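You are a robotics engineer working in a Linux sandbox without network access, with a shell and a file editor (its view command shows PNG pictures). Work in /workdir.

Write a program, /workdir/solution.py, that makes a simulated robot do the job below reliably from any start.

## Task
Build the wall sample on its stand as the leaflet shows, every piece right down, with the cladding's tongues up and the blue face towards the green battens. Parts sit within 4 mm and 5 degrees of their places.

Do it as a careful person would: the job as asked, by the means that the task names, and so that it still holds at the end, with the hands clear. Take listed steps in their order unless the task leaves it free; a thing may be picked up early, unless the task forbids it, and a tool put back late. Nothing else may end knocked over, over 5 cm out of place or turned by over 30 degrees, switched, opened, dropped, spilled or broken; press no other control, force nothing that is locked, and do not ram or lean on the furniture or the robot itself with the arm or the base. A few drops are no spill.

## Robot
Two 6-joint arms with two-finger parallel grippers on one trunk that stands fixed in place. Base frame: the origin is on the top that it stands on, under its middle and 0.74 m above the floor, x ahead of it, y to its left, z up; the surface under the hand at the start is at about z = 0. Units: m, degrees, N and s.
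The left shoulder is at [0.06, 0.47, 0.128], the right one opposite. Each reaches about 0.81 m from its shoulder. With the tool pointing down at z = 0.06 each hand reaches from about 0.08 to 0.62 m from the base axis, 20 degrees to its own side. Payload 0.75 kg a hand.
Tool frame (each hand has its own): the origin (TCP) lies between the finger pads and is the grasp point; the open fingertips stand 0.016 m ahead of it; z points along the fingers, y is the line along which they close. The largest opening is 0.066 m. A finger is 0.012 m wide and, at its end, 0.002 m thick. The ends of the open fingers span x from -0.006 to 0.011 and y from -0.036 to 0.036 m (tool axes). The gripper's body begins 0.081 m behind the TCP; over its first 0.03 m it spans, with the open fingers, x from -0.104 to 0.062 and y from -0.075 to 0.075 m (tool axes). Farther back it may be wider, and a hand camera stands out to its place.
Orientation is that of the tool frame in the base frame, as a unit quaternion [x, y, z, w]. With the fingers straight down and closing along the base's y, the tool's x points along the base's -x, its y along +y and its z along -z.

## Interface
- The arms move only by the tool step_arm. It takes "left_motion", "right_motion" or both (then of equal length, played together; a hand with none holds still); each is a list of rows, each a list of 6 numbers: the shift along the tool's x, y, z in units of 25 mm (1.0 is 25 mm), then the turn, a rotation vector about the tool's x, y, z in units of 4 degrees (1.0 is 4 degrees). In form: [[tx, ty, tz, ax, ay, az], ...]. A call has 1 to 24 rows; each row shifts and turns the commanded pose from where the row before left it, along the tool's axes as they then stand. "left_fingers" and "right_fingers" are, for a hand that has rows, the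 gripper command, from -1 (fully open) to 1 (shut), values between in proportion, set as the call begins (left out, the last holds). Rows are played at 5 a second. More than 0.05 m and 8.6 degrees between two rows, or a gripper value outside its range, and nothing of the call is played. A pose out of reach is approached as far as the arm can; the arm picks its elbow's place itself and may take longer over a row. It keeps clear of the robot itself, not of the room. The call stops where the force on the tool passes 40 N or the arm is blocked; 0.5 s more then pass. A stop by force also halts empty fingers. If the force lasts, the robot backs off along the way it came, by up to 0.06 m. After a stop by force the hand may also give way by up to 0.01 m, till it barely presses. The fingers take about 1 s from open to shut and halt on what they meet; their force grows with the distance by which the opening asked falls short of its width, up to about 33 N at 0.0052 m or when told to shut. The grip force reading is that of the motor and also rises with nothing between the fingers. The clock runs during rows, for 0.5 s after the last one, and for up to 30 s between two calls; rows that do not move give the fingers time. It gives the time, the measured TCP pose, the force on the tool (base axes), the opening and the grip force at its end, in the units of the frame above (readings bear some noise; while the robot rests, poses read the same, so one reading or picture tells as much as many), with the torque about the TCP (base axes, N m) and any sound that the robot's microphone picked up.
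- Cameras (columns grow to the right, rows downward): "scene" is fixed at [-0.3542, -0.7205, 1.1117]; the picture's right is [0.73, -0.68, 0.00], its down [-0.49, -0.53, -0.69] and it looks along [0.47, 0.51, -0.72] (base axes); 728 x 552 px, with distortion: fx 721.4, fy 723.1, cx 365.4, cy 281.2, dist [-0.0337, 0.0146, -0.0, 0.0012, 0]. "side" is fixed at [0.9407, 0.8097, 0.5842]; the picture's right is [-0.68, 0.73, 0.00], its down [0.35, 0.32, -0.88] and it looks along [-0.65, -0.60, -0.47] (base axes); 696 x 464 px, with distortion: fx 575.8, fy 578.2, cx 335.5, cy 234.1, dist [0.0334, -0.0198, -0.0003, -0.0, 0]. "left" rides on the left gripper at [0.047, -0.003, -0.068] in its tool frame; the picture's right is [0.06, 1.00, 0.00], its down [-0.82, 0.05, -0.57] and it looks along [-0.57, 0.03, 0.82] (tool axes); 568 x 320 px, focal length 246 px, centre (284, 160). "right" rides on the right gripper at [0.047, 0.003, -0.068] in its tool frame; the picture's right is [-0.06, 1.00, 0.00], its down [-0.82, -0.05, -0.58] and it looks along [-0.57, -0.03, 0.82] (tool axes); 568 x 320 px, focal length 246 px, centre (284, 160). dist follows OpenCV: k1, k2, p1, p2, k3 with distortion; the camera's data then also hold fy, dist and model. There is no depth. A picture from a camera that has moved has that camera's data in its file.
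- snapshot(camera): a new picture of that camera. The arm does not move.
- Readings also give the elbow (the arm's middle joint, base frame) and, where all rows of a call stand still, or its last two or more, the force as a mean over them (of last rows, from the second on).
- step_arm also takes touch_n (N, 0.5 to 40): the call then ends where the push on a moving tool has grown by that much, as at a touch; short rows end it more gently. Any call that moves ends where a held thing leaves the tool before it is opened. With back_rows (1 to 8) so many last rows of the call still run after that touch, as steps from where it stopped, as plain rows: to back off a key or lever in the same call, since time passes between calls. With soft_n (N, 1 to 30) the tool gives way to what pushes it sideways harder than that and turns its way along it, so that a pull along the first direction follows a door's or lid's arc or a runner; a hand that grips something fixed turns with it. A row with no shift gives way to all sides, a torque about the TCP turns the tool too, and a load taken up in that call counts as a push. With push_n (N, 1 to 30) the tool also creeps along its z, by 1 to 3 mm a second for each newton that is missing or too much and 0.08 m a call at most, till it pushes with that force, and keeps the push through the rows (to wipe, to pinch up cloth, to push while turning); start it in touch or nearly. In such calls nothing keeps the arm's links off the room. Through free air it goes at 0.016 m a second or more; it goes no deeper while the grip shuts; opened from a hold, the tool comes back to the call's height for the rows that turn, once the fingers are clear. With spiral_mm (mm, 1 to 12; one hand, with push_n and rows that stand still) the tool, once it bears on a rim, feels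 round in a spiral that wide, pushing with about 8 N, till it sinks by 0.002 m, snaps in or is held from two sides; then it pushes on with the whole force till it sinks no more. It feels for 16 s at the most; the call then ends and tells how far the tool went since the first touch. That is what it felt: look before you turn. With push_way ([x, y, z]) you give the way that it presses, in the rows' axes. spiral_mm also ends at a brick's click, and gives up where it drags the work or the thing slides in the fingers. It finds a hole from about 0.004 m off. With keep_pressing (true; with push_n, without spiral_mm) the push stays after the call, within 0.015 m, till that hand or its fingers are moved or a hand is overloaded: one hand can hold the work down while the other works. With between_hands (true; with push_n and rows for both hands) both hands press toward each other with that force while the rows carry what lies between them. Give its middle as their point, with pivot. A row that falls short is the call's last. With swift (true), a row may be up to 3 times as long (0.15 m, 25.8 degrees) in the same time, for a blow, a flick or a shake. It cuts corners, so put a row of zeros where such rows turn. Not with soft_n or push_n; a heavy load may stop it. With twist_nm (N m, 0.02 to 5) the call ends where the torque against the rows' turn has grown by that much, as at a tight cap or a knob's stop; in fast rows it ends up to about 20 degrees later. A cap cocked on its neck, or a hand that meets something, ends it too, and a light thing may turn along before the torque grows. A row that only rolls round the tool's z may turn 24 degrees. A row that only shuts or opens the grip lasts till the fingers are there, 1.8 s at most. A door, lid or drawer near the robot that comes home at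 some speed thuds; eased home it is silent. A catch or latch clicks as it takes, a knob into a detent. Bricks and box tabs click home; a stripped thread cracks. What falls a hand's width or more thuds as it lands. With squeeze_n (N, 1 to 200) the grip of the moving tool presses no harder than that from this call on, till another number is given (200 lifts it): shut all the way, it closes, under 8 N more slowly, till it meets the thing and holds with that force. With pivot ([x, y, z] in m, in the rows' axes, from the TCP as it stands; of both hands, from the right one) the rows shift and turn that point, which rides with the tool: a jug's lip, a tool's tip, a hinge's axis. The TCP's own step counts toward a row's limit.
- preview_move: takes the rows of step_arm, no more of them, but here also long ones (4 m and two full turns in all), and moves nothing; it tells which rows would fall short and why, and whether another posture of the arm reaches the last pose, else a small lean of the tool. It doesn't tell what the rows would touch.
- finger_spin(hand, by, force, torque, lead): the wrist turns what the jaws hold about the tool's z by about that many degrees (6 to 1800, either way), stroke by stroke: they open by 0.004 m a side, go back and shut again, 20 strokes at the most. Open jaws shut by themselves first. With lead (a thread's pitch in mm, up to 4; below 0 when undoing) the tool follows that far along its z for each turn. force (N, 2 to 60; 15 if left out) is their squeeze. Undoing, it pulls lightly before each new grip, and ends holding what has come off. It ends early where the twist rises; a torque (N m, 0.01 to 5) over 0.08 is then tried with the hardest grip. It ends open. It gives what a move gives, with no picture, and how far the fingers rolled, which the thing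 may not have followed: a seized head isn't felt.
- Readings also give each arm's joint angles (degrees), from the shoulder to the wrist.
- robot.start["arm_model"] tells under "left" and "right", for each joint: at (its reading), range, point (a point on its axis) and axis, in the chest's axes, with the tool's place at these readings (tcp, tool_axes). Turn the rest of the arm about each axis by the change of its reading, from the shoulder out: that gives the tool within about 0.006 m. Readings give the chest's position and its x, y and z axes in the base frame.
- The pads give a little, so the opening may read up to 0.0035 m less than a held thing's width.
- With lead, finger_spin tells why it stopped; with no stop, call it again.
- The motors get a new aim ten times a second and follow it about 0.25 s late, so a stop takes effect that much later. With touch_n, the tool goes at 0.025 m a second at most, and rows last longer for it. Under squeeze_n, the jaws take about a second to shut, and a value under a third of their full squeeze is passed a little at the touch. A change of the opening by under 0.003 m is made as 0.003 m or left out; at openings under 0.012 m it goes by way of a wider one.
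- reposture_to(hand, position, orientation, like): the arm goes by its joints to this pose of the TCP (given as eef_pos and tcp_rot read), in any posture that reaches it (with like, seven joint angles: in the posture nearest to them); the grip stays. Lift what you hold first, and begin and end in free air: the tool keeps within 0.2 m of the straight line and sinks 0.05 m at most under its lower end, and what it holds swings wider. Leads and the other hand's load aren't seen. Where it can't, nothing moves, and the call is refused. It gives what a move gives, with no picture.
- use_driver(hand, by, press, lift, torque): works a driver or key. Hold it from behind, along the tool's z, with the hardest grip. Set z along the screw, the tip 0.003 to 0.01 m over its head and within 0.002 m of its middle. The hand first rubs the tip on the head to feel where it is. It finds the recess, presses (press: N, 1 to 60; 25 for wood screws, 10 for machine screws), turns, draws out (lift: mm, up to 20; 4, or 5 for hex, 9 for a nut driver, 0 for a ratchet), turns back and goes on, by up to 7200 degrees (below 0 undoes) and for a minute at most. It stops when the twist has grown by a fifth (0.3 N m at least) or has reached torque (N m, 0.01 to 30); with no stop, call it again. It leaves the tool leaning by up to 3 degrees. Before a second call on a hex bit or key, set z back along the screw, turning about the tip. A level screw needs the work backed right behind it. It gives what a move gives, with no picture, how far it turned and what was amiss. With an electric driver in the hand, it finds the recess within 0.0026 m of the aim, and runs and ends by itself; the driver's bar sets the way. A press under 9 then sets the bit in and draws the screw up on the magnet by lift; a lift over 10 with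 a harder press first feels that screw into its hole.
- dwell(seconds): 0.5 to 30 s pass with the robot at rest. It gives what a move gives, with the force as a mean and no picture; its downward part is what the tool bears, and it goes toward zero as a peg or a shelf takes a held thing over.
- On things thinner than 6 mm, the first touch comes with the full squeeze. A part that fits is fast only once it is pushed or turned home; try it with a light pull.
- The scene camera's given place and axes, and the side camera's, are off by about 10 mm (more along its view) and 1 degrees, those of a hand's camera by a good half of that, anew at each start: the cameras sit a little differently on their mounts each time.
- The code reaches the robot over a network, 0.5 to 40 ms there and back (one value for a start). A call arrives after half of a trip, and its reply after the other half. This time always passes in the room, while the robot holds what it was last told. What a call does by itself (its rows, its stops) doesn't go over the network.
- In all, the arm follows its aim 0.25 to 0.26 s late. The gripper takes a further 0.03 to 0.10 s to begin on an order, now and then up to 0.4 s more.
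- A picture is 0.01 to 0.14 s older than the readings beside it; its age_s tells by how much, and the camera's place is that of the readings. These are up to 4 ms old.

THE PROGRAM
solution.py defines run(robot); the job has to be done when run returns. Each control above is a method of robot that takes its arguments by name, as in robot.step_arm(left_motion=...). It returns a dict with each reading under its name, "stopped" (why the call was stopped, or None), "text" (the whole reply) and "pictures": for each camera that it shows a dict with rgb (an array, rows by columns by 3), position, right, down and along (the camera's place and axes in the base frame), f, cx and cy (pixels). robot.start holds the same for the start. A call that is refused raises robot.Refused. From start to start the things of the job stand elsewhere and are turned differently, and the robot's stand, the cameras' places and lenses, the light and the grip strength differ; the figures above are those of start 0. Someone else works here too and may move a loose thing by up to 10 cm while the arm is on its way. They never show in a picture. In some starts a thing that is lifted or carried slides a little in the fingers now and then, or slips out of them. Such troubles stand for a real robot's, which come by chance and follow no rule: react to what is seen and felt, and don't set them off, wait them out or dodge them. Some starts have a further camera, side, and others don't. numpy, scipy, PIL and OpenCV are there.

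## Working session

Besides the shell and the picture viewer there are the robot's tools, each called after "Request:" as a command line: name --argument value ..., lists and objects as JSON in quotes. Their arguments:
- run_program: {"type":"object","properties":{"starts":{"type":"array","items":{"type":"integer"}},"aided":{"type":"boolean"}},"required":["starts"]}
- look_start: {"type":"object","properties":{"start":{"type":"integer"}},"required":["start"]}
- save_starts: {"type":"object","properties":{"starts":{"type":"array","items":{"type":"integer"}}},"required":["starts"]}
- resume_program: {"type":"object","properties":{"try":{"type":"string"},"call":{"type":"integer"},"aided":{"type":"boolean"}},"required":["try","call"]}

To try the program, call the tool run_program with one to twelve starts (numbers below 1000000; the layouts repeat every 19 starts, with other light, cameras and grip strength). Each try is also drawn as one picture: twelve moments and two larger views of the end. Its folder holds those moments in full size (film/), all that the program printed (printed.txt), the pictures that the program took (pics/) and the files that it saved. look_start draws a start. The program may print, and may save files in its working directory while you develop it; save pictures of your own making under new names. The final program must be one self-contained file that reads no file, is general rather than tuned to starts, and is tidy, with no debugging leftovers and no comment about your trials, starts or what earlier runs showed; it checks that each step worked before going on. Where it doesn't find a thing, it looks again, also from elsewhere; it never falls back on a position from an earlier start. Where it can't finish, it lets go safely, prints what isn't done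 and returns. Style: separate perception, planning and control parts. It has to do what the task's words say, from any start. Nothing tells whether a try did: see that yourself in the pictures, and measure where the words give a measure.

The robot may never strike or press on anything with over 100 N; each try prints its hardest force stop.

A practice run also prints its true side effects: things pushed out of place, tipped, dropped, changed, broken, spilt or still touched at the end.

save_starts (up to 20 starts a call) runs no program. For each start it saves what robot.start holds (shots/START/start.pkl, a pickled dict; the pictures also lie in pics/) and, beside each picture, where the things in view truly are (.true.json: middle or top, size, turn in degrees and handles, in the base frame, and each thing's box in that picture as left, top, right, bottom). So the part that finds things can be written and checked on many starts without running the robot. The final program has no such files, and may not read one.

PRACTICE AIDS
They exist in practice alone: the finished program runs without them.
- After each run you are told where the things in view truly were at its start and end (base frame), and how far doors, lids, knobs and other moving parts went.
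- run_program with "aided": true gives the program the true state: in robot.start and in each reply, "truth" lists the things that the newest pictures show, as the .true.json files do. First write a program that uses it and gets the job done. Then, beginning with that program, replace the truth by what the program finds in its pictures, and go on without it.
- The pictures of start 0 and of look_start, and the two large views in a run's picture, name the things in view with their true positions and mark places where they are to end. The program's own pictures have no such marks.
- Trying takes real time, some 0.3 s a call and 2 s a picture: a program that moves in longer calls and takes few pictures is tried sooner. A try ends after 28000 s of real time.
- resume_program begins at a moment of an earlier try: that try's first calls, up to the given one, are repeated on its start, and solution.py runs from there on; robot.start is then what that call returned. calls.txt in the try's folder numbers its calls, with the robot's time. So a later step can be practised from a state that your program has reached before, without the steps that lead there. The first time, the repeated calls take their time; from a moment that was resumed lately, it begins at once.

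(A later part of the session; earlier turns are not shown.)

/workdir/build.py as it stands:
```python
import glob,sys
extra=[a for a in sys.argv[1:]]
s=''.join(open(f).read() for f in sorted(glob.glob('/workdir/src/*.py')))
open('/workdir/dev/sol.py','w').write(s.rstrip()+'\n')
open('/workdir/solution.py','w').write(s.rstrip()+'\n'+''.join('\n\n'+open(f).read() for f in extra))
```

```bash
cd /workdir && cat src/70_job.py src/20_things.py; cat dev/x_trace.py; cat tmp/sum.py
```

```text
# ======================================================================================
# The job
# ======================================================================================

class Unfinished(Exception):
    """The job cannot go on."""


class Job:
    ATTEMPTS = 9
    MISSES = np.array([0, 0, 1.5, -1.5]) * MM  # tried in turn where a part does not go in

    def __init__(self, robot):
        self.skills = Skills(robot)
        self.scene, self.arms = self.skills.scene, self.skills.arms
        self.planner = Planner(self.scene)
        self.built = []
        self.unfound = 0

    def build(self):
        self.survey()
        for place in WALL:
            self.install(place)

    # Finding things

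    def whole_table(self, scatter):
        """Stops for a tour over the whole table, scattered by this angle around the usual ones."""
        return [(arm, np.clip(q + self.scene.rng.uniform(-1, 1, 6) * [1, 0, 0, 1, 0, 3] * scatter, *arm.range))
                for arm in self.arms for q in mirrored(arm.hand, SURVEY)]

    def survey(self):
        for arm in self.arms:
            with suppress(Setback):
                self.skills.drives[arm].follow([arm.q - [0, 14 * DEG, 0, 0, 0, 0]])
        for scatter in (0, 8 * DEG, 12 * DEG):
            views = self.skills.tour(self.whole_table(scatter))
            if STAND in self.scene.missing:
                self.scene.calibrate(views)
            if STAND not in self.scene.missing:
                self.scene.search(views)
            if not self.scene.missing:
                break
        if STAND in self.scene.missing:
            raise Unfinished("the stand was not found")
        self.unfound = len(self.scene.missing)

    def loose(self, kind):
        """The loose bodies of a kind, after a search for whatever has gone missing."""
        scene = self.scene

        def at_hand():
            return [body for body in scene.all_of(kind) if body.carrier is None and STAND not in scene.missing]

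        views = []
        for scatter in (None, 0, 10 * DEG):
            if at_hand() and len(scene.missing) <= self.unfound:
                break
            if scatter is not None:
                views += self.skills.tour(self.whole_table(scatter))
            elif scene.lost:
                spots = [body.pose()[:3, 3] for body in scene.lost]
                views += self.skills.tour(survey_near([self.skills.picture(arm) for arm in self.arms], spots, scene.things(), 7))
            for view in views:
                scene.check_table(view)
            if views:
                scene.search(views)
        self.unfound = len(scene.missing)
        if not at_hand():
            raise Unfinished(f"the {'stand' if STAND in scene.missing else kind.name} was not found")
        return at_hand()

    # Building

    def install(self, place):
        for arm in self.arms:
            arm.troubles.clear()
        for _ in range(self.ATTEMPTS):
            bodies = self.loose(place.kind)
            move = self.planner.next_move(place, bodies)
            if move is None:
                self.scene.lose(bodies[0])
                continue
            try:
                self.transfer(move, place)
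            except Setback as reason:
                print(f"Trying the {place.kind.name} again: {reason}.")
                move.arm.troubles.append(move.arm.q)
                self.recover(move, place)
            if move.body.carrier is not None and self.seat(move.body, place):
                self.built.append(move.body)
                return
        raise Unfinished(f"the {place.kind.name} could not be fitted")

    def transfer(self, move, place):
        """Takes the body into the wall or, where this hold does not allow that, to a better spot on the table."""
        body = move.body
        self.skills.take(move)
        for miss in self.MISSES:
            way = self.planner.way_in(move, place) if move.spot is None else None
            if way is None:
                return self.put_by(move, place)
            closing = inverse(body.on_carrier())[:3, 1] * [1, 1, 0]
            doubtful = closing if place.tipped else np.cross([0, 0, 1], closing)
            if self.skills.insert(body, way, miss * doubtful) or place.holds(self.scene.on_stand(body)):
                return self.skills.release(move, place)
            self.skills.watch(body, *self.arms)
            self.skills.back_off(move.arm)
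        raise Setback("it does not go in")

    def put_by(self, move, place):
        spot = self.planner.spot_for(move, place)
        if spot is None:
            raise Setback("there is no room to set it down")
        self.skills.set_down(move, spot)

    def recover(self, move, place):
        """Frees the hand after a setback."""
        arm, body = move.arm, move.body
        if body in self.scene.on(None):
            self.scene.lose(body)
        for _ in range(4):
            try:
                stand = next(iter(self.scene.all_of(STAND)), None)
                if body.carrier is arm and (arm.opening < 0.005 or stand and place.holds(self.scene.on_stand(body))):
                    self.skills.let_go(body, release_opening(move.width), stand)
                self.skills.back_off(arm)
                if body.carrier is arm:
                    self.put_by(replace(move, spot=None), place)
                return
            except Setback as reason:
                print(f"Freeing the {arm.hand} hand again: {reason}.")
        if body.carrier is arm:
            raise Unfinished(f"the {place.kind.name} could not be set down")

    def seat(self, body, place):
        """Checks that a body that was let go sits in its place, and presses it down where it stands proud."""
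        stand = body.carrier
        for pushes_left in (2, 1, 0):
            if norm(body.on_carrier()[:2, 3] - place.pose()[:2, 3]) > 0.012:
                break
            merit = self.scene.find_released([self.skills.picture(arm) for arm in self.arms], body, stand.pose() @ place.pose())
            error = place.error(body.on_carrier())
            if merit < 0.1:
                break
            down = error[Z] < (0.0022 if pushes_left == 2 else 0.0033)
            if down and norm(error[:2]) < (0.003 if place.is_guided() else 0.0023) and norm(error[3:]) < 3 * DEG:
                return True
            push = self.planner.push(body, stand.pose() @ place.pose())
            if not pushes_left or push is None or norm(error[:2]) > 0.005 or down and not place.is_guided():
                body.put(body.pose(), LEANING)
                return False
            with suppress(Setback):
                self.skills.push_down(*push, max(error[Z], 0))
        self.scene.lose(body)
        return False

    def stand_clear(self):
        for arm in self.arms:
            with suppress(Setback):
                for body in self.scene.on(arm):
                    self.skills.leave(body)
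                self.skills.park(arm)


def run(robot):
    job = Job(robot)
    try:
        job.build()
        print("The wall sample is built.")
    except Unfinished as reason:
        print(f"Not done, as {reason}. Still to be fitted: {', '.join(place.kind.name for place in WALL[len(job.built):])}.")
    job.stand_clear()
# ---- The things ----------------------------------------------------------------------
# Each kind is drawn upright, with the origin in the middle of its underside.

TABLE, DARK, WHITE, PINE, CEDAR, WOOL, GREEN, BROWN, BLUE = range(9)

HALF_TURN = turn(Z, np.pi)
UPRIGHT = np.eye(4)
ON_FACE = [turn(Y, np.pi / 2), turn(Y, -np.pi / 2)]
ON_SIDE = [turn(X, np.pi / 2), turn(X, -np.pi / 2)]
UPSIDE_DOWN = turn(X, np.pi)


def outline(x0, x1, y0, y1, z):
    ring = np.array([(x0, y0, z), (x1, y0, z), (x1, y1, z), (x0, y1, z)]) * MM
    return np.stack([ring, np.roll(ring, 1, 0)], 1)


def prism(half_profile, half_length):
    """The edges of a bar along y, from one half of its (x, z) profile."""
    profile = np.r_[half_profile, np.multiply(half_profile, [-1, 1])[::-1]]
    near, far = (np.insert(profile, Y, y, 1) * MM for y in (-half_length, half_length))
    return np.concatenate([np.stack(pair, 1) for pair in ((near, far), (near, np.roll(near, 1, 0)), (far, np.roll(far, 1, 0)))])


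def bevelled(x, y, z, bevel):
    """The edges of a block that is chamfered round its top and bottom, and boxes that lie inside it."""
    rings = [outline(inset - x / 2, x / 2 - inset, inset - y / 2, y / 2 - inset, height)
             for inset, height in ((bevel, 0), (0, bevel), (0, z - bevel), (bevel, z))]
    posts = [np.stack([lower[:, 0], upper[:, 0]], 1) for lower, upper in zip(rings, rings[1:])]
    core = Boxes.of(*[block(x - 2 * inset, y - 2 * inset, bevel - inset, z - bevel + inset) for inset in (0, bevel / 2, bevel)])
    return dict(marks=rings + posts, core=core)


class Kind:
    """The shape of a thing, with what the cameras and the fingers can use of it.

    colours  one for each box
    marks    outlines of slots and holes
    rests    the ways it can lie on the table
    grips    (closing axis, width, points between the pads)
    twins    the turns about its middle that leave it as it was
    bulk     further boxes that take up room but have no edges to go by
    core     for a chamfered thing, boxes that lie inside it; its marks are then all of its edges
    """

    def __init__(self, name, boxes, colours, marks=(), rests=(UPRIGHT,), grips=(), twins=(UPRIGHT, HALF_TURN), bulk=(), core=None):
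        self.name, self.boxes, self.colours, self.grips = name, boxes, np.array(colours), grips
        self.solid = Boxes.join([boxes, Boxes.of(*bulk)])
        self.height, self.volume = boxes.top(), 8 * boxes.halves.prod(1).sum()
        self.middle = boxes.poses[0, :3, 3] * [0, 0, 1]
        self.twins = [shift(self.middle) @ twin @ shift(-self.middle) for twin in twins]
        self.rests = [self.laid(rest) for rest in rests]
        self.core = core or boxes
        edges = np.concatenate(marks if core else [boxes.edges(), *marks])
        self.edges = edges[np.unique(np.c_[edges.sum(1), np.abs(edges[:, 0] - edges[:, 1])].round(5),
                                     axis=0, return_index=True)[1]]
        spots = np.array([np.roll([side, a, b], axis) for axis in (X, Y, Z) for side in (-1, 1)
                          for a in (-0.6, 0, 0.6) for b in (-0.6, 0, 0.6)])
        self.skin = transform(boxes.poses, spots * (boxes.halves[:, None] + 0.5 * MM)).reshape(-1, 3)
        self.skin_colours = np.repeat(colours, len(spots))

    def laid(self, rotation):
        """The pose with this rotation that rests on z = 0 with its middle over the origin."""
        pose = rotation @ shift(-self.middle)
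        return raised(-self.solid.at(pose).bottom()) @ pose

    def same(self, a, b):
        return any(np.allclose(a @ twin, b, atol=1e-4) for twin in self.twins)

    def centre(self, pose):
        return transform(pose, self.middle[None])[..., 0, :]

    def footing(self, pose):
        """A level frame under the thing's middle, at the height of its lowest corner."""
        return shift([*self.centre(pose)[:2], self.boxes.at(pose).bottom()])

    def lookalikes(self, pose):
        """Poses that could be taken for this one: rolled over, turned end for end or slid along its length."""
        length = self.boxes.halves[0].argmax()
        ups = np.array([(rest @ twin)[2, :3] for rest in self.rests for twin in self.twins])
        moves = [turn(length, np.pi / 2), turn(length, -np.pi / 2), turn(length, np.pi), turn(np.abs(pose[2, :3]).argmax(), np.pi),
                 shift(np.eye(3)[length] * 0.015), shift(np.eye(3)[length] * -0.015)]
        found = [pose]
        for other in pose @ shift(self.middle) @ moves @ shift(-self.middle):
            other = raised(self.boxes.at(pose).bottom() - self.boxes.at(other).bottom()) @ other
            if (ups @ other[2, :3]).max() > 0.7 and not any(self.same(other, earlier) for earlier in found):
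                found.append(other)
        return found[1:]

    def propped(self, pose):
        """Poses of a lying thing with one end or both on something low."""
        across = np.cross([0, 0, 1], pose[:3, self.boxes.halves[0].argmax()])
        for angle, lift in ((12, 0), (-12, 0), (25, 0), (-25, 0), (0, 30)) if norm(across) > 0.9 else ((0, 20),):
            tipped = shift(self.centre(pose)) @ pose_of(np.r_[0, 0, 0, across * angle * DEG]) @ shift(-self.centre(pose)) @ pose
            yield raised(lift * MM - self.boxes.at(tipped).bottom()) @ tipped

    def levelled(self, pose):
        """The nearest pose in which the thing lies flat on the table, and the angle by which it differs."""
        up = pose[2, :3]
        axis = np.sign(up) * (np.arange(3) == np.abs(up).argmax())
        angle = np.arccos(min(axis @ up, 1))
        rotation = shift(-pose[:3, 3]) @ pose @ pose_of(np.r_[0, 0, 0, np.cross(axis, up) / np.sinc(angle / np.pi)])
        return shift(self.centre(pose) * [1, 1, 0]) @ self.laid(rotation), angle


def block(x, y, z0, z1):
    return -x / 2, x / 2, -y / 2, y / 2, z0, z1


def sheet_grips(thickness, height):
    return [(X, thickness, [(0, y, height - depth) for y in (0, -18, 18) for depth in (22, 14, 7)])]


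ALL_TWINS = (UPRIGHT, HALF_TURN, UPSIDE_DOWN, HALF_TURN @ UPSIDE_DOWN)
SHEET_RESTS = (UPRIGHT, ON_SIDE[0], ON_FACE[0])

PLASTER = Kind("plasterboard", Boxes.of(block(12.5, 152, 0, 120)), [WHITE], rests=SHEET_RESTS,
               grips=sheet_grips(12.5, 120), twins=ALL_TWINS)
STRAND = Kind("strand board", Boxes.of(block(15, 152, 0, 157)), [PINE], rests=SHEET_RESTS,
              grips=sheet_grips(15, 157), twins=ALL_TWINS)
FIBRE = Kind("fibre board", Boxes.of((-11, 0, -76, 76, 0, 172), (0, 11, -76, 76, 0, 172)), [BROWN, BLUE],
             rests=(UPRIGHT, ON_SIDE[0], *ON_FACE), grips=sheet_grips(22, 172), twins=(UPRIGHT, UPSIDE_DOWN))
CLADDING = Kind("cladding board", Boxes.of(block(19, 152, 0, 40), block(6, 152, 40, 46)), [CEDAR, CEDAR],
                marks=[prism([(3.5, 6.5), (3.5, 0), (8.3, 0), (9.5, 1.2), (9.5, 38.3), (7.5, 40.3), (3, 40.3), (3, 45), (1.8, 46)], 76)],
                core=Boxes.of(block(19, 152, 1.2, 38.3), block(15, 152, 0, 40.3), block(6, 152, 40, 45), block(3.6, 152, 45, 46)),
                rests=(UPRIGHT, ON_FACE[0], ON_SIDE[0]),
                grips=[(X, 19, [(0, y, z) for y in (0, -20, 20, -32, 32, -48, 48) for z in (24, 33)]),
                       (Z, 46, [(x, y, 23) for x in (-10, 10, -14, 14) for y in (0, -40, 40)])])
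BATTEN = Kind("batten", Boxes.of(block(25, 38, 0, 158)), [GREEN], rests=(UPRIGHT, ON_FACE[0], ON_SIDE[0]),
              grips=[(Y, 38, [(x, 0, z) for z in (140, 148, 154, 110) for x in (0, -6, 6)]),
                     (X, 25, [(0, y, z) for z in (140, 148, 154, 110) for y in (0, -9, 9)])],
              twins=ALL_TWINS)
INSULATION = Kind("insulation block", Boxes.of(block(58, 60.5, 0, 119.5)), [WOOL], rests=(UPRIGHT, ON_FACE[0], ON_SIDE[0]),
                  grips=[(axis, width, [(0, 0, z) for z in (108, 85)]) for axis, width in ((X, 58), (Y, 60.5))],
                  twins=ALL_TWINS, **bevelled(58, 60.5, 119.5, 3))
STUD = Kind("stud", Boxes.of(block(58, 45, 0, 120), block(30, 16, 120, 146)), [PINE, PINE],
            rests=(UPRIGHT, ON_FACE[0], ON_SIDE[0]),
            grips=[(Y, 16, [(0, 0, 139), (0, 0, 142)]), (X, 30, [(0, 0, 139), (0, 0, 142)]),
                   (Y, 45, [(0, 0, 105), (0, 0, 80)]), (X, 58, [(0, 0, 105), (0, 0, 80)])])
PLATE = Kind("top plate", Boxes.of(block(58, 152, 0, 30)), [PINE],
             marks=[outline(-16, 16, 44.5 * s, 62 * s, z) for s in (-1, 1) for z in (0, 30)],
             rests=(UPRIGHT, ON_FACE[0], ON_SIDE[0]),
             grips=[(X, 58, [(0, y, z) for z in (21, 28) for y in (0, -20, 20, -45, 45)]), (Z, 30, [(0, y, 15) for y in (0, -30, 30)])],
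             twins=ALL_TWINS)

STAND = Kind("stand",
             Boxes.of(block(230, 200, 0, 33.7), (-53, 5, -76, 76, 33.7, 64),
                      *[(-39, -9, 45.5 * s, 61.5 * s, 64, 80) for s in (-1, 1)],
                      *[(61.4, 87.1, 66.3 * s, 79.5 * s, 33.7, 158) for s in (-1, 1)]),
             [PINE] * 6,
             marks=[outline(x0, x1, -76.6, 76.6, 33.7) for x0, x1 in ((-90.3, -76), (-72.3, -56.5), (8.5, 31.5))]
             + [outline(34.8, 60.5, 25.1 * s, 64.2 * s, 33.7) for s in (-1, 1)], twins=(UPRIGHT,))
RACK = Kind("rack", Boxes.of(block(250, 190, 0, 24)), [DARK])
RACK_FLOOR = 6 * MM
RACK_SLOTS = [side @ shift([x * MM, 0, RACK_FLOOR]) for side in (UPRIGHT, HALF_TURN) for x in (95, 35, -25)]
RACK_POCKETS = [shift([x * MM, y * MM, RACK_FLOOR]) @ turn(Z, yaw) for x in (-90, 90) for y in (-45, 45) for yaw in (0, np.pi / 2)]
LEAFLET = Kind("leaflet", Boxes.of((-210, 210, 0, 4, 2, 299)).at(shift([0, -0.094, 0]) @ turn(X, -27 * DEG)), [WHITE],
               twins=(UPRIGHT,), bulk=[(-208, 208, z / 2 - 86, 97 - z / 6, z - 30, z) for z in range(30, 241, 30)])
SHEETS = (FIBRE, STRAND, PLASTER)


# ---- development tracing (not part of the program) ----
def _instrument():
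    import pickle,time,os,functools,traceback
    np.set_printoptions(suppress=True,precision=1,linewidth=220)
    os.makedirs('st',exist_ok=True);F=open('trace.txt','w',buffering=1);S=dict(n=0,pic=0,t0=time.time(),truth={},reply={},depth=0,scene=None)
    NAME={STAND:'sample stand',PLASTER:'plasterboard piece',STRAND:'strand board piece',FIBRE:'fibre board piece',BATTEN:'treated batten',STUD:'tenoned stud',INSULATION:'insulation block',PLATE:'top plate',CLADDING:'cladding board'}
    U=spread(1,1)
    import sys,types
    M=sys.modules['sol']=types.ModuleType('sol')
    for c in (Scene,Belief,ArmModel,Body,Kind,Boxes): c.__module__='sol';setattr(M,c.__name__,c)
    def log(*a): F.write(f"{S['n']:4d} {time.time()-S['t0']:4.0f} "+' '*S['depth']+' '.join(map(str,a))+'\n')
    class Abort(Exception): pass
    class Robot:
        def __init__(s,r): s.r=r;s.start=r.start;s.Refused=r.Refused
        def __getattr__(s,name):
            def call(**k):
                if S['n']>int(os.environ.get('MAXCALLS',1400)) or S.get('again',0)>9: raise Abort()
                r=getattr(s.r,name)(**k);S['n']+=1
                if name=='snapshot': S['truth']=r.get('truth',[]);S['picture']=r['pictures'][k['camera']]
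                else:
                    S['reply']=r
                    if r['stopped']: log('STOPPED',r['stopped'],[(r[h+'_eef_pos'],r[h+'_gripper_width'],r[h+'_force']) for h in HANDS if h+'_motion' in k],r['text'][-200:] if 'left the tool' in r['stopped'] else '')
                return r
            return call
    def true_of(body):
        T=[t for t in S['truth'] if t['name']==NAME.get(body.kind)];st=[t for t in S['truth'] if t['name']=='sample stand'];sb=S['scene'].all_of(STAND)
        if st and sb: S['C']=sb[0].pose()@inverse(shift([*st[0]['centre'][:2],0])@turn(Z,st[0]['yaw']*DEG))
        if not T or 'C' not in S or body.kind is STAND: return ''
        p=inverse(S['C'])@body.pose();c=transform(p,np.array([[0,0,body.kind.height/2]]))[0];t=min(T,key=lambda t:norm(c-t['centre']))
        e=(c-t['centre'])/MM
        if sb: e=e@(inverse(S['C'])@sb[0].pose())[:3,:3]
        return f"err{e} yaw{(np.arctan2(p[1,0],p[0,0])/DEG-t['yaw']+90)%180-90:.1f} tilt {np.arccos(abs(p[2,2]).clip(0,1))/DEG:.1f}/{t['tilt']}"
    def wrap(cls,name,before=None,after=None):
        f=getattr(cls,name)
        @functools.wraps(f)
        def g(*a,**k):
            if before: log(name,before(*a,**k))
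            S['depth']+=bool(before)
            try: r=f(*a,**k)
            except Exception as e: log(name,'raised',repr(e));raise
            finally: S['depth']-=bool(before)
            if after:
                t=after(r,*a,**k)
                if t: log(name,'->',t)
            return r
        setattr(cls,name,g)
    def mv(m): return 'None' if m is None else f"{m.body.kind.name} {m.arm.hand} w{m.width/MM:.0f} lean{np.arccos(-m.tool()[2,2])/DEG:.0f} cost{m.cost:.0f} at{m.tool()[:3,3]/MM} grasp{m.grasp[:3,3]/MM} {'' if m.spot is None else 'spot'+str(m.spot[:3,3]/MM)}"
    def followed(r,d,path,pace=0,touching=False):
        a=d.arm;e=vector_of(inverse(a.pose(path[-1]))@a.pose());e=(a.pose()[:3,3]-a.pose(path[-1])[:3,3])/MM
        return f"{a.hand[0]}{'T' if touching else ' '} n{len(path)} e{e} dq{((a.q-path[-1])/DEG*10).round().astype(int)} F{np.round(S['reply'][a.hand+'_force']).astype(int)}"+(f" q{(a.q/DEG).round().astype(int)}" if pace>.02 else '')
    wrap(Drive,'follow',None,followed)
    fo=Drive.follow;CT=open('ctl.pkl','wb',buffering=0)
    def follow(d,path,pace=0.03,touching=False):
        q0,l0=d.arm.q,d.lag.copy();fo(d,path,pace,touching)
        pickle.dump((S['n'],d.arm.hand,q0,path[-1],d.arm.q,l0,d.lag.copy(),touching,d.arm.opening,S['reply'][d.arm.hand+'_force'],S['reply'][d.arm.hand+'_wrist_torque']),CT)
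    Drive.follow=follow
    wrap(Drive,'fingers',None,lambda r,d,o:f'{o/MM:.1f} reads {d.arm.opening/MM:.1f} force {S["reply"][d.arm.hand+"_grip_force"]}')
    wrap(Drive,'press',lambda *a:'')
    wrap(Drive,'descend',None,lambda r,*a:'' if r else 'JAM')
    def pictured(v,k,arm):
        S['scene']=k.scene;p=dict(S['picture']);p['rgb']=cv2.imencode('.png',p['rgb'])[1]
        pickle.dump(dict(scene=k.scene,hand=arm.hand,picture=p,truth=S['truth']),open(f"st/{S['n']:04d}.pkl",'wb'))
    wrap(Skills,'picture',None,pictured)
    ob=Scene.observe;tr=Scene.track
    def track(s,view,body,extra=None):
        f=tr(s,view,body,extra);S.setdefault('fits',{}).setdefault(body,[]).append(f);return f
    def observe(s,view,bodies,may_move=False):
        S['fits']={};P={b:inverse(view.arm.pose(view.q)@view.arm.camera_mount())@b.pose() for b in bodies};r=ob(s,view,bodies,may_move)
        if may_move or len(s.missing)<3 and S['depth']>1:
            for b in r:
                d=vector_of(inverse(P[b])@inverse(view.camera)@b.pose())/U
                log(f" see {view.arm.hand[0]} {b.kind.name[:6]:6} n{S['fits'][b][0].count} q",'/'.join(f'{f.quality:.2f}' for f in S['fits'][b]),'d',d,true_of(b))
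        return r
    Scene.observe=observe;Scene.track=track
    wrap(Scene,'search',lambda s,v:len(v),lambda r,s,v:f'missing {[k.name for k in s.missing]}')
    wrap(Scene,'lose',lambda s,b:b.kind.name)
    wrap(Scene,'likeliest',None,lambda r,s,v,k,p,m,*a:None if np.allclose(r,p) or not a else f'SWITCH {k.name} {vector_of(inverse(p)@r)/U}')
    wrap(Scene,'find_released',lambda *a:'',lambda r,s,v,b,p:f'merit {r:.2f} off {vector_of(inverse(p)@b.pose())/U} {true_of(b)}')
    wrap(Planner,'next_move',None,lambda r,*a:mv(r))
    for n in ('take','set_down','insert','push_down','back_off','post_observer','let_go','tour'): wrap(Skills,n,lambda *a:'')
    wrap(Skills,'grip',None,lambda r,k,m:f"slid {vector_of(m.body.on_carrier()@m.grasp)/U}")
    wrap(Job,'seat',lambda j,b,p:b.kind.name,lambda r,*a:str(r))
    wrap(Skills,'advance',lambda k,b,p,s:f"{b.kind.name[:6]} {(p[0][:3,3]/MM)}->{p[-1][:3,3]/MM} roll{p[0][2,1]/DEG:.0f}",lambda r,k,b,*a:f"{'ok' if r else 'JAM'} at {vector_of(k.scene.on_stand(b))/U} {true_of(b)}")
    wrap(Skills,'release',lambda *a:'')
    fh=Scene.find_held
    def find_held(s,views,body):
        p=body.pose();fh(s,views,body)
        if not np.allclose(p,body.pose()): log('HELD switch',vector_of(inverse(p)@body.pose())/U,true_of(body))
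    Scene.find_held=find_held
    wrap(Job,'recover',lambda *a:'')
    global run,print
    plain,show=run,print
    def print(*a): log('PRINT',*a);show(S['n'],*a);S['again']=S.get('again',0)+('again' in str(a[0]))
    def run(robot):
        try: plain(Robot(robot))
        except Abort: print('WATCHDOG')
        except Exception: print(traceback.format_exc()[-900:])
        show(f"calls {S['n']} real {time.time()-S['t0']:.0f} cpu {time.process_time():.0f} t {S['reply']['t']} rss {__import__('resource').getrusage(0).ru_maxrss//1000}")


_instrument()
import sys,re,glob
for f in sorted(glob.glob(f'runs/{sys.argv[1]}*/trace.txt')):
    out=[]
    for l in open(f):
        w=l.split()
        if len(w)<3 or not w[0].isdigit(): continue
        t=' '.join(w[2:])
        if w[2]=='next_move': out.append('| '+(w[4][:5] if len(w)>5 else 'NONE')+('>' if 'spot' in l else ''))
        elif w[2]=='advance' and 'JAM' in l: out.append(f"JAM{w[0]}"+re.search(r'at (\[.*?\])',t).group(1).replace(' ',',').replace('[,','['))
        elif w[2]=='descend' and 'JAM' in l: out.append(f'dJAM{w[0]}')
        elif w[2]=='push_down': out.append(f'PUSH{w[0]}')
        elif w[2]=='HELD': out.append(f'h{w[0]}')
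        elif w[2]=='seat' and w[-1]=='False': out.append(f'UNSEATED{w[0]}')
        elif w[2]=='lose': out.append(f'lose{w[0]}:{w[3][:5]}')
        elif w[2]=='PRINT': out.append(f'<{w[0]} {t.split(": ")[-1][:38] if "left the tool" not in t else "OUT"}>')
    print(f.split('/')[1],' '.join(out))
```

```bash
cd /workdir && python3 build.py dev/x_trace.py && rm -rf tmp/src_020 && cp -r src tmp/src_020 && df -h . | tail -1 && du -sh runs
```

```text
/dev/vda        252G  7.8G   74G  10% /
6.3G	runs
```

Request:
run_program --starts '[40,41,43,44,46,48,49,50,51,53,54,56]' --aided true

```text
start 40: the program ran to its end; ended at 1396 s after 959 calls; force stops 0; side effects: none; picture: runs/020_start40/film.png
truly, at the start (base frame, m): sample stand middle [0.27, 0.135, 0.079], turned 168.0 degrees; plasterboard piece middle [0.285, 0.37, 0.066], turned -90.0 degrees; strand board piece middle [0.285, 0.42, 0.085], turned -90.0 degrees; fibre board piece middle [0.285, 0.31, 0.092], turned -90.0 degrees; treated batten middle [0.181, 0.578, 0.079], turned 36.0 degrees; tenoned stud middle [0.448, 0.066, 0.074], turned 107.0 degrees; treated batten middle [0.299, 0.591, 0.079], turned 32.0 degrees; tenoned stud middle [0.336, -0.264, 0.074], turned 89.0 degrees; insulation block middle [0.466, -0.174, 0.06], turned -141.0 degrees; top plate middle [0.089, -0.284, 0.015], turned 47.0 degrees; cladding board middle [0.199, -0.029, 0.023], turned -102.0 degrees; cladding board middle [0.377, -0.118, 0.023], turned -173.0 degrees; cladding board middle [0.194, -0.143, 0.023], turned -80.0 degrees
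truly, at the end (base frame, m): sample stand middle [0.27, 0.135, 0.079], turned 168.0 degrees; plasterboard piece middle [0.351, 0.118, 0.072], turned 168.0 degrees; strand board piece middle [0.333, 0.121, 0.091], turned -12.0 degrees; fibre board piece middle [0.25, 0.139, 0.098], turned 168.0 degrees; treated batten middle [0.214, 0.1, 0.091], turned 168.0 degrees; tenoned stud middle [0.305, 0.182, 0.138], turned 168.0 degrees; treated batten middle [0.233, 0.188, 0.091], turned 168.0 degrees; tenoned stud middle [0.282, 0.077, 0.138], turned 168.0 degrees; insulation block middle [0.294, 0.13, 0.124], turned 168.0 degrees; top plate middle [0.294, 0.129, 0.199], turned 168.0 degrees; cladding board middle [0.197, 0.15, 0.057], turned -12.0 degrees; cladding board middle [0.197, 0.149, 0.137], turned 168.0 degrees; cladding board middle [0.197, 0.149, 0.097], turned -12.0 degrees
956 The wall sample is built.
calls 959 real 2919 cpu 252 t 1396.1 rss 331

start 41: the program ran to its end; ended at 1422 s after 955 calls; force stops 0; side effects: none; picture: runs/020_start41/film.png
truly, at the start (base frame, m): sample stand middle [0.242, 0.025, 0.079], turned -93.0 degrees; plasterboard piece middle [0.285, 0.27, 0.066], turned -90.0 degrees; strand board piece middle [0.285, 0.33, 0.085], turned -90.0 degrees; fibre board piece middle [0.285, 0.21, 0.092], turned -90.0 degrees; treated batten middle [0.338, 0.477, 0.028], turned 90.0 degrees; tenoned stud middle [0.427, -0.184, 0.074], turned 90.0 degrees; treated batten middle [0.476, 0.257, 0.079], turned 22.0 degrees; tenoned stud middle [0.392, -0.276, 0.074], turned -118.0 degrees; insulation block middle [0.518, -0.423, 0.06], turned 142.0 degrees; top plate middle [0.269, -0.328, 0.015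], turned 31.0 degrees; cladding board middle [0.259, -0.156, 0.023], turned -61.0 degrees; cladding board middle [0.074, -0.245, 0.023], turned -51.0 degrees; cladding board middle [0.401, -0.044, 0.023], turned 171.0 degrees; leaflet middle [0.618, 0.052, 0.133], turned -88.0 degrees
truly, at the end (base frame, m): sample stand middle [0.242, 0.025, 0.079], turned -93.0 degrees; plasterboard piece middle [0.247, 0.108, 0.072], turned -93.0 degrees; strand board piece middle [0.246, 0.089, 0.091], turned -93.0 degrees; fibre board piece middle [0.241, 0.005, 0.098], turned -93.0 degrees; treated batten middle [0.285, -0.025, 0.091], turned 87.0 degrees; tenoned stud middle [0.297, 0.046, 0.138], turned 87.0 degrees; treated batten middle [0.195, -0.02, 0.091], turned -93.0 degrees; tenoned stud middle [0.19, 0.052, 0.138], turned -93.0 degrees; insulation block middle [0.243, 0.048, 0.124], turned -93.0 degrees; top plate middle [0.243, 0.05, 0.199], turned 87.0 degrees; cladding board middle [0.238, -0.049, 0.057], turned 87.0 degrees; cladding board middle [0.239, -0.049, 0.137], turned -93.0 degrees; cladding board middle [0.239, -0.049, 0.097], turned 87.0 degrees
953 The wall sample is built.
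calls 955 real 3004 cpu 250 t 1421.8 rss 337

start 43: the program ran to its end; ended at 1280 s after 868 calls; force stops 0; side effects: none; picture: runs/020_start43/film.png
truly, at the start (base frame, m): sample stand middle [0.232, 0.126, 0.079], turned -71.0 degrees; plasterboard piece middle [0.285, 0.37, 0.066], turned -90.0 degrees; strand board piece middle [0.285, 0.42, 0.085], turned -90.0 degrees; fibre board piece middle [0.285, 0.31, 0.092], turned -90.0 degrees; treated batten middle [0.32, 0.581, 0.079], turned -38.0 degrees; tenoned stud middle [0.423, 0.157, 0.074], turned 177.0 degrees; treated batten middle [0.505, 0.443, 0.079], turned -16.0 degrees; tenoned stud middle [0.417, -0.023, 0.074], turned 93.0 degrees; insulation block middle [0.516, -0.186, 0.06], turned -86.0 degrees; top plate middle [0.186, -0.285, 0.015], turned -152.0 degrees; cladding board middle [0.225, -0.053, 0.023], turned -90.0 degrees; cladding board middle [0.321, -0.098, 0.023], turned -86.0 degrees; cladding board middle [0.192, -0.143, 0.023], turned -85.0 degrees; leaflet middle [0.612, 0.161, 0.133], turned -104.0 degrees
truly, at the end (base frame, m): sample stand middle [0.232, 0.126, 0.079], turned -71.0 degrees; plasterboard piece middle [0.205, 0.205, 0.072], turned -71.0 degrees; strand board piece middle [0.211, 0.187, 0.091], turned -71.0 degrees; fibre board piece middle [0.239, 0.107, 0.098], turned -71.0 degrees; treated batten middle [0.29, 0.096, 0.091], turned -71.0 degrees; tenoned stud middle [0.173, 0.131, 0.138], turned 109.0 degrees; treated batten middle [0.205, 0.066, 0.091], turned -71.0 degrees; tenoned stud middle [0.275, 0.167, 0.138], turned 109.0 degrees; insulation block middle [0.225, 0.149, 0.124], turned -71.0 degrees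; top plate middle [0.224, 0.148, 0.199], turned 109.0 degrees; cladding board middle [0.257, 0.056, 0.057], turned 109.0 degrees; cladding board middle [0.256, 0.056, 0.097], turned -71.0 degrees; cladding board middle [0.257, 0.056, 0.137], turned 109.0 degrees
865 The wall sample is built.
calls 868 real 2713 cpu 246 t 1280.2 rss 331

start 44: the program ran to its end; ended at 1378 s after 928 calls; force stops 0; side effects: none; picture: runs/020_start44/film.png
truly, at the start (base frame, m): sample stand middle [0.197, 0.149, 0.079], turned 92.0 degrees; plasterboard piece middle [0.285, 0.37, 0.066], turned -90.0 degrees; strand board piece middle [0.285, 0.43, 0.085], turned -90.0 degrees; fibre board piece middle [0.285, 0.31, 0.092], turned -90.0 degrees; treated batten middle [0.243, 0.554, 0.079], turned -137.0 degrees; tenoned stud middle [0.539, -0.15, 0.074], turned 137.0 degrees; treated batten middle [0.427, 0.575, 0.079], turned 62.0 degrees; tenoned stud middle [0.432, -0.202, 0.074], turned 173.0 degrees; insulation block middle [0.175, -0.369, 0.06], turned 28.0 degrees; top plate middle [0.306, -0.175, 0.015], turned 17.0 degrees; cladding board middle [0.167, -0.032, 0.023], turned -99.0 degrees; cladding board middle [0.192, -0.199, 0.023], turned 161.0 degrees; cladding board middle [0.463, 0.113, 0.023], turned 155.0 degrees
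truly, at the end (base frame, m): sample stand middle [0.197, 0.149, 0.079], turned 92.0 degrees; plasterboard piece middle [0.2, 0.066, 0.072], turned -88.0 degrees; strand board piece middle [0.199, 0.085, 0.091], turned -88.0 degrees; fibre board piece middle [0.196, 0.169, 0.098], turned 92.0 degrees; treated batten middle [0.15, 0.195, 0.091], turned 92.0 degrees; tenoned stud middle [0.144, 0.123, 0.138], turned 92.0 degrees; treated batten middle [0.24, 0.198, 0.091], turned 92.0 degrees; tenoned stud middle [0.251, 0.127, 0.138], turned -88.0 degrees; insulation block middle [0.197, 0.124, 0.124], turned -88.0 degrees; top plate middle [0.197, 0.125, 0.199], turned -88.0 degrees; cladding board middle [0.195, 0.223, 0.097], turned 92.0 degrees; cladding board middle [0.194, 0.223, 0.137], turned 92.0 degrees; cladding board middle [0.194, 0.223, 0.057], turned 92.0 degrees
924 The wall sample is built.
calls 928 real 2861 cpu 244 t 1377.5 rss 332

start 46: the program ran to its end; ended at 1759 s after 1129 calls; force stops 0; side effects: none; picture: runs/020_start46/film.png
truly, at the start (base frame, m): sample stand middle [0.32, 0.017, 0.079], turned 82.0 degrees; plasterboard piece middle [0.285, 0.27, 0.066], turned -90.0 degrees; strand board piece middle [0.285, 0.33, 0.085], turned -90.0 degrees; fibre board piece middle [0.285, 0.21, 0.092], turned -90.0 degrees; treated batten middle [0.236, 0.623, 0.013], turned 100.0 degrees; tenoned stud middle [0.306, -0.353, 0.074], turned 163.0 degrees; treated batten middle [0.409, 0.374, 0.079], turned -1.0 degrees; tenoned stud middle [0.388, -0.189, 0.074], turned 136.0 degrees; insulation block middle [0.547, -0.332, 0.06], turned 141.0 degrees; top plate middle [0.082, -0.287, 0.015], turned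 -116.0 degrees; cladding board middle [0.245, -0.147, 0.023], turned -95.0 degrees; cladding board middle [0.256, -0.201, 0.023], turned -82.0 degrees; cladding board middle [0.469, -0.069, 0.023], turned -179.0 degrees; leaflet middle [0.619, 0.02, 0.133], turned -94.0 degrees
truly, at the end (base frame, m): sample stand middle [0.32, 0.017, 0.079], turned 82.0 degrees; plasterboard piece middle [0.309, -0.065, 0.072], turned -98.0 degrees; strand board piece middle [0.312, -0.047, 0.091], turned 82.0 degrees; fibre board piece middle [0.323, 0.036, 0.098], turned 82.0 degrees; treated batten middle [0.282, 0.07, 0.091], turned 82.0 degrees; tenoned stud middle [0.263, 0.0, 0.138], turned -98.0 degrees; treated batten middle [0.371, 0.058, 0.091], turned -97.0 degrees; tenoned stud middle [0.37, -0.014, 0.138], turned 82.0 degrees; insulation block middle [0.317, -0.007, 0.124], turned -98.0 degrees; top plate middle [0.316, -0.007, 0.199], turned 82.0 degrees; cladding board middle [0.33, 0.09, 0.137], turned -98.0 degrees; cladding board middle [0.33, 0.09, 0.097], turned -98.0 degrees; cladding board middle [0.33, 0.09, 0.057], turned 82.0 degrees
974 Trying the top plate again: the right arm fell short.
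1018 Trying the top plate again: the fingers met something.
1115 Trying the top plate again: the right arm does not reach.
1115 Freeing the right hand again: there is no room to set it down.
1115 Freeing the right hand again: there is no room to set it down.
1115 Freeing the right hand again: there is no room to set it down.
1115 Freeing the right hand again: there is no room to set it down.
1115 Not done, as the top plate could not be set down. Still to be fitted: top plate.
calls 1129 real 3436 cpu 296 t 1759.2 rss 337

start 48: the program ran to its end; ended at 1420 s after 938 calls; force stops 0; side effects: none; picture: runs/020_start48/film.png
truly, at the start (base frame, m): sample stand middle [0.275, 0.048, 0.079], turned -83.0 degrees; plasterboard piece middle [0.285, 0.27, 0.066], turned -90.0 degrees; strand board piece middle [0.285, 0.33, 0.085], turned -90.0 degrees; fibre board piece middle [0.285, 0.21, 0.092], turned -90.0 degrees; treated batten middle [0.24, 0.395, 0.085], turned -90.0 degrees; tenoned stud middle [0.494, 0.116, 0.074], turned -148.0 degrees; treated batten middle [0.456, 0.23, 0.079], turned 156.0 degrees; tenoned stud middle [0.48, -0.033, 0.074], turned -29.0 degrees; insulation block middle [0.357, -0.388, 0.06], turned -106.0 degrees; top plate middle [0.208, -0.429, 0.015], turned -178.0 degrees; cladding board middle [0.26, -0.157, 0.023], turned 72.0 degrees; cladding board middle [0.488, -0.185, 0.023], turned -97.0 degrees; cladding board middle [0.176, -0.288, 0.023], turned 77.0 degrees; leaflet middle [0.655, 0.077, 0.133], turned -89.0 degrees
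truly, at the end (base frame, m): sample stand middle [0.275, 0.048, 0.079], turned -83.0 degrees; plasterboard piece middle [0.265, 0.13, 0.072], turned 97.0 degrees; strand board piece middle [0.267, 0.112, 0.091], turned 97.0 degrees; fibre board piece middle [0.278, 0.028, 0.098], turned -83.0 degrees; treated batten middle [0.326, 0.006, 0.091], turned 97.0 degrees; tenoned stud middle [0.219, 0.065, 0.138], turned 97.0 degrees; treated batten middle [0.237, -0.005, 0.091], turned 97.0 degrees; tenoned stud middle [0.325, 0.078, 0.138], turned -83.0 degrees; insulation block middle [0.272, 0.072, 0.124], turned -82.0 degrees; top plate middle [0.273, 0.072, 0.199], turned 97.0 degrees; cladding board middle [0.285, -0.026, 0.097], turned 97.0 degrees; cladding board middle [0.284, -0.026, 0.057], turned 97.0 degrees; cladding board middle [0.285, -0.026, 0.137], turned -83.0 degrees
286 Trying the cladding board again: the right arm stopped: stopped in row 6 (right hand): the held thing left the tool; the commanded pose is now the measured one.
934 The wall sample is built.
calls 938 real 2836 cpu 267 t 1420.0 rss 337

start 49: the program ran to its end; ended at 1620 s after 1085 calls; force stops 0; side effects: none; picture: runs/020_start49/film.png
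truly, at the start (base frame, m): sample stand middle [0.195, -0.086, 0.079], turned -100.0 degrees; plasterboard piece middle [0.285, 0.17, 0.066], turned -90.0 degrees; strand board piece middle [0.285, 0.23, 0.085], turned -90.0 degrees; fibre board piece middle [0.285, 0.11, 0.092], turned -90.0 degrees; treated batten middle [0.222, 0.402, 0.079], turned -145.0 degrees; tenoned stud middle [0.611, -0.263, 0.074], turned -138.0 degrees; treated batten middle [0.457, 0.348, 0.079], turned -64.0 degrees; tenoned stud middle [0.452, 0.078, 0.074], turned -168.0 degrees; insulation block middle [0.286, -0.587, 0.06], turned 77.0 degrees; top plate middle [0.272, -0.374, 0.015], turned 180.0 degrees; cladding board middle [0.237, -0.246, 0.023], turned -86.0 degrees; cladding board middle [0.024, -0.285, 0.023], turned -2.0 degrees; cladding board middle [0.402, -0.291, 0.023], turned 133.0 degrees; leaflet middle [0.644, 0.039, 0.133], turned -95.0 degrees
truly, at the end (base frame, m): sample stand middle [0.195, -0.086, 0.079], turned -100.0 degrees; plasterboard piece middle [0.21, -0.005, 0.072], turned -100.0 degrees; strand board piece middle [0.206, -0.023, 0.091], turned -100.0 degrees; fibre board piece middle [0.191, -0.105, 0.098], turned -100.0 degrees; treated batten middle [0.142, -0.125, 0.091], turned 80.0 degrees; tenoned stud middle [0.251, -0.072, 0.138], turned -100.0 degrees; treated batten middle [0.23, -0.141, 0.091], turned -100.0 degrees; tenoned stud middle [0.146, -0.053, 0.138], turned 80.0 degrees; insulation block middle [0.198, -0.063, 0.124], turned 80.0 degrees; top plate middle [0.198, -0.063, 0.199], turned 80.0 degrees; cladding board middle [0.181, -0.159, 0.097], turned 80.0 degrees; cladding board middle [0.181, -0.159, 0.137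], turned -100.0 degrees; cladding board middle [0.182, -0.159, 0.057], turned -100.0 degrees
550 Trying the batten again: the fingers did not close on it.
1083 The wall sample is built.
calls 1085 real 3258 cpu 281 t 1620.2 rss 331

start 50: the program ran to its end; ended at 1322 s after 882 calls; force stops 0; side effects: none; picture: runs/020_start50/film.png
truly, at the start (base frame, m): sample stand middle [0.251, 0.161, 0.079], turned -94.0 degrees; plasterboard piece middle [0.285, 0.37, 0.066], turned -90.0 degrees; strand board piece middle [0.285, 0.42, 0.085], turned -90.0 degrees; fibre board piece middle [0.285, 0.31, 0.092], turned -90.0 degrees; treated batten middle [0.22, 0.583, 0.079], turned -37.0 degrees; tenoned stud middle [0.479, -0.057, 0.074], turned 63.0 degrees; treated batten middle [0.47, 0.486, 0.079], turned -21.0 degrees; tenoned stud middle [0.406, -0.168, 0.074], turned -89.0 degrees; insulation block middle [0.31, -0.251, 0.06], turned 60.0 degrees; top plate middle [0.148, -0.208, 0.015], turned -108.0 degrees; cladding board middle [0.433, 0.094, 0.023], turned 32.0 degrees; cladding board middle [0.502, -0.254, 0.023], turned -170.0 degrees; cladding board middle [0.256, -0.054, 0.023], turned -9.0 degrees
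truly, at the end (base frame, m): sample stand middle [0.251, 0.16, 0.079], turned -94.0 degrees; plasterboard piece middle [0.257, 0.243, 0.072], turned 86.0 degrees; strand board piece middle [0.256, 0.225, 0.091], turned -94.0 degrees; fibre board piece middle [0.25, 0.14, 0.098], turned -94.0 degrees; treated batten middle [0.293, 0.11, 0.091], turned 86.0 degrees; tenoned stud middle [0.306, 0.181, 0.138], turned 86.0 degrees; treated batten middle [0.203, 0.116, 0.091], turned -94.0 degrees; tenoned stud middle [0.2, 0.188, 0.138], turned -94.0 degrees; insulation block middle [0.253, 0.185, 0.124], turned 86.0 degrees; top plate middle [0.253, 0.184, 0.199], turned -94.0 degrees; cladding board middle [0.247, 0.086, 0.057], turned -94.0 degrees; cladding board middle [0.246, 0.085, 0.137], turned 86.0 degrees; cladding board middle [0.246, 0.086, 0.097], turned -94.0 degrees
879 The wall sample is built.
calls 882 real 2772 cpu 250 t 1321.8 rss 337

start 51: the program ran to its end; ended at 1422 s after 950 calls; force stops 0; side effects: none; picture: runs/020_start51/film.png
truly, at the start (base frame, m): sample stand middle [0.314, -0.078, 0.079], turned -90.0 degrees; plasterboard piece middle [0.285, 0.17, 0.066], turned -90.0 degrees; strand board piece middle [0.285, 0.23, 0.085], turned -90.0 degrees; fibre board piece middle [0.285, 0.11, 0.092], turned -90.0 degrees; treated batten middle [0.093, 0.346, 0.079], turned -13.0 degrees; tenoned stud middle [0.486, 0.071, 0.074], turned -6.0 degrees; treated batten middle [0.33, 0.379, 0.079], turned -166.0 degrees; tenoned stud middle [0.237, -0.369, 0.029], turned 80.0 degrees; insulation block middle [0.448, -0.463, 0.06], turned 169.0 degrees; top plate middle [0.393, -0.345, 0.015], turned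 -63.0 degrees; cladding board middle [0.171, -0.319, 0.023], turned 130.0 degrees; cladding board middle [0.118, -0.116, 0.023], turned 180.0 degrees; cladding board middle [0.42, -0.569, 0.023], turned 97.0 degrees; leaflet middle [0.655, -0.079, 0.133], turned -90.0 degrees
truly, at the end (base frame, m): sample stand middle [0.314, -0.078, 0.079], turned -90.0 degrees; plasterboard piece middle [0.314, 0.005, 0.072], turned 90.0 degrees; strand board piece middle [0.314, -0.013, 0.091], turned 90.0 degrees; fibre board piece middle [0.315, -0.098, 0.098], turned -90.0 degrees; treated batten middle [0.359, -0.125, 0.091], turned 90.0 degrees; tenoned stud middle [0.26, -0.055, 0.138], turned -90.0 degrees; treated batten middle [0.269, -0.126, 0.091], turned 90.0 degrees; tenoned stud middle [0.367, -0.054, 0.138], turned 90.0 degrees; insulation block middle [0.313, -0.055, 0.124], turned -90.0 degrees; top plate middle [0.314, -0.054, 0.199], turned 91.0 degrees; cladding board middle [0.315, -0.152, 0.097], turned 91.0 degrees; cladding board middle [0.315, -0.152, 0.137], turned -90.0 degrees; cladding board middle [0.315, -0.152, 0.057], turned 90.0 degrees
947 The wall sample is built.
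calls 950 real 2871 cpu 251 t 1421.7 rss 337

start 53: the program ran to its end; ended at 1358 s after 890 calls; force stops 0; side effects: none; picture: runs/020_start53/film.png
truly, at the start (base frame, m): sample stand middle [0.287, 0.142, 0.079], turned 91.0 degrees; plasterboard piece middle [0.285, 0.37, 0.066], turned -90.0 degrees; strand board piece middle [0.285, 0.42, 0.085], turned -90.0 degrees; fibre board piece middle [0.285, 0.31, 0.092], turned -90.0 degrees; treated batten middle [0.193, 0.581, 0.079], turned -104.0 degrees; tenoned stud middle [0.387, -0.127, 0.074], turned 80.0 degrees; treated batten middle [0.434, 0.475, 0.079], turned 77.0 degrees; tenoned stud middle [0.475, -0.153, 0.074], turned 56.0 degrees; insulation block middle [0.4, -0.355, 0.06], turned 1.0 degrees; top plate middle [0.079, -0.275, 0.015], turned -10.0 degrees; cladding board middle [0.216, -0.261, 0.023], turned 41.0 degrees; cladding board middle [0.172, -0.036, 0.023], turned -90.0 degrees; cladding board middle [0.164, -0.096, 0.023], turned -103.0 degrees; leaflet middle [0.623, 0.246, 0.133], turned -78.0 degrees
truly, at the end (base frame, m): sample stand middle [0.287, 0.142, 0.079], turned 91.0 degrees; plasterboard piece middle [0.288, 0.06, 0.072], turned -89.0 degrees; strand board piece middle [0.288, 0.078, 0.091], turned 91.0 degrees; fibre board piece middle [0.287, 0.162, 0.098], turned 91.0 degrees; treated batten middle [0.241, 0.189, 0.091], turned 91.0 degrees; tenoned stud middle [0.341, 0.119, 0.138], turned 91.0 degrees; treated batten middle [0.331, 0.19, 0.091], turned -89.0 degrees; tenoned stud middle [0.234, 0.118, 0.138], turned 91.0 degrees; insulation block middle [0.288, 0.119, 0.124], turned 91.0 degrees; top plate middle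 [0.288, 0.118, 0.199], turned -89.0 degrees; cladding board middle [0.287, 0.216, 0.137], turned -89.0 degrees; cladding board middle [0.287, 0.217, 0.057], turned 91.0 degrees; cladding board middle [0.287, 0.216, 0.097], turned 91.0 degrees
888 The wall sample is built.
calls 890 real 2821 cpu 258 t 1358.0 rss 331

start 54: the program ran to its end; ended at 1451 s after 962 calls; force stops 0; side effects: none; picture: runs/020_start54/film.png
truly, at the start (base frame, m): sample stand middle [0.196, -0.022, 0.079], turned -76.0 degrees; plasterboard piece middle [0.285, 0.22, 0.066], turned -90.0 degrees; strand board piece middle [0.285, 0.28, 0.085], turned -90.0 degrees; fibre board piece middle [0.285, 0.16, 0.092], turned -90.0 degrees; treated batten middle [0.175, 0.327, 0.079], turned 4.0 degrees; tenoned stud middle [0.105, -0.272, 0.074], turned 51.0 degrees; treated batten middle [0.42, 0.33, 0.079], turned -19.0 degrees; tenoned stud middle [0.473, -0.072, 0.074], turned 9.0 degrees; insulation block middle [0.304, -0.319, 0.06], turned -82.0 degrees; top plate middle [0.279, -0.455, 0.015], turned 147.0 degrees; cladding board middle [0.249, -0.195, 0.023], turned -97.0 degrees; cladding board middle [0.24, -0.251, 0.023], turned -96.0 degrees; cladding board middle [0.411, -0.271, 0.023], turned -167.0 degrees; leaflet middle [0.651, -0.159, 0.133], turned -91.0 degrees
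truly, at the end (base frame, m): sample stand middle [0.196, -0.022, 0.079], turned -76.0 degrees; plasterboard piece middle [0.177, 0.058, 0.072], turned -76.0 degrees; strand board piece middle [0.181, 0.041, 0.091], turned 104.0 degrees; fibre board piece middle [0.201, -0.041, 0.098], turned -76.0 degrees; treated batten middle [0.251, -0.057, 0.091], turned 104.0 degrees; tenoned stud middle [0.242, 0.014, 0.138], turned -76.0 degrees; treated batten middle [0.164, -0.079, 0.091], turned 104.0 degrees; tenoned stud middle [0.138, -0.012, 0.138], turned 104.0 degrees; insulation block middle [0.189, 0.002, 0.124], turned 104.0 degrees; top plate middle [0.19, 0.002, 0.199], turned 104.0 degrees; cladding board middle [0.215, -0.094, 0.057], turned 104.0 degrees; cladding board middle [0.214, -0.094, 0.097], turned 104.0 degrees; cladding board middle [0.215, -0.094, 0.137], turned -76.0 degrees
958 The wall sample is built.
calls 962 real 3009 cpu 262 t 1451.4 rss 337

start 56: the program ran to its end; ended at 1548 s after 1022 calls; force stops 0; side effects: none; picture: runs/020_start56/film.png
truly, at the start (base frame, m): sample stand middle [0.214, -0.058, 0.079], turned -7.0 degrees; plasterboard piece middle [0.285, 0.17, 0.066], turned -90.0 degrees; strand board piece middle [0.285, 0.23, 0.085], turned -90.0 degrees; fibre board piece middle [0.285, 0.11, 0.092], turned -90.0 degrees; treated batten middle [0.108, 0.323, 0.079], turned -104.0 degrees; tenoned stud middle [0.255, -0.23, 0.074], turned 90.0 degrees; treated batten middle [0.46, 0.286, 0.079], turned -119.0 degrees; tenoned stud middle [0.235, -0.409, 0.074], turned -176.0 degrees; insulation block middle [0.334, -0.421, 0.06], turned 112.0 degrees; top plate middle [0.23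, -0.59, 0.015], turned -29.0 degrees; cladding board middle [0.479, -0.295, 0.023], turned -8.0 degrees; cladding board middle [0.416, -0.005, 0.023], turned 177.0 degrees; cladding board middle [0.357, -0.332, 0.023], turned 78.0 degrees; leaflet middle [0.659, -0.027, 0.133], turned -91.0 degrees
truly, at the end (base frame, m): sample stand middle [0.214, -0.058, 0.079], turned -7.0 degrees; plasterboard piece middle [0.132, -0.048, 0.072], turned -7.0 degrees; strand board piece middle [0.15, -0.05, 0.091], turned 173.0 degrees; fibre board piece middle [0.234, -0.06, 0.098], turned -7.0 degrees; treated batten middle [0.256, -0.108, 0.091], turned 174.0 degrees; tenoned stud middle [0.184, -0.108, 0.138], turned -7.0 degrees; treated batten middle [0.267, -0.019, 0.091], turned -7.0 degrees; tenoned stud middle [0.197, -0.002, 0.138], turned -7.0 degrees; insulation block middle [0.191, -0.055, 0.124], turned 173.0 degrees; top plate middle [0.191, -0.054, 0.199], turned -7.0 degrees; cladding board middle [0.289, -0.066, 0.057], turned -7.0 degrees; cladding board middle [0.288, -0.067, 0.097], turned 173.0 degrees; cladding board middle [0.288, -0.066, 0.137], turned -7.0 degrees
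641 Trying the fibre board again: it is not where it was.
1018 The wall sample is built.
calls 1022 real 3047 cpu 299 t 1548.1 rss 331
```

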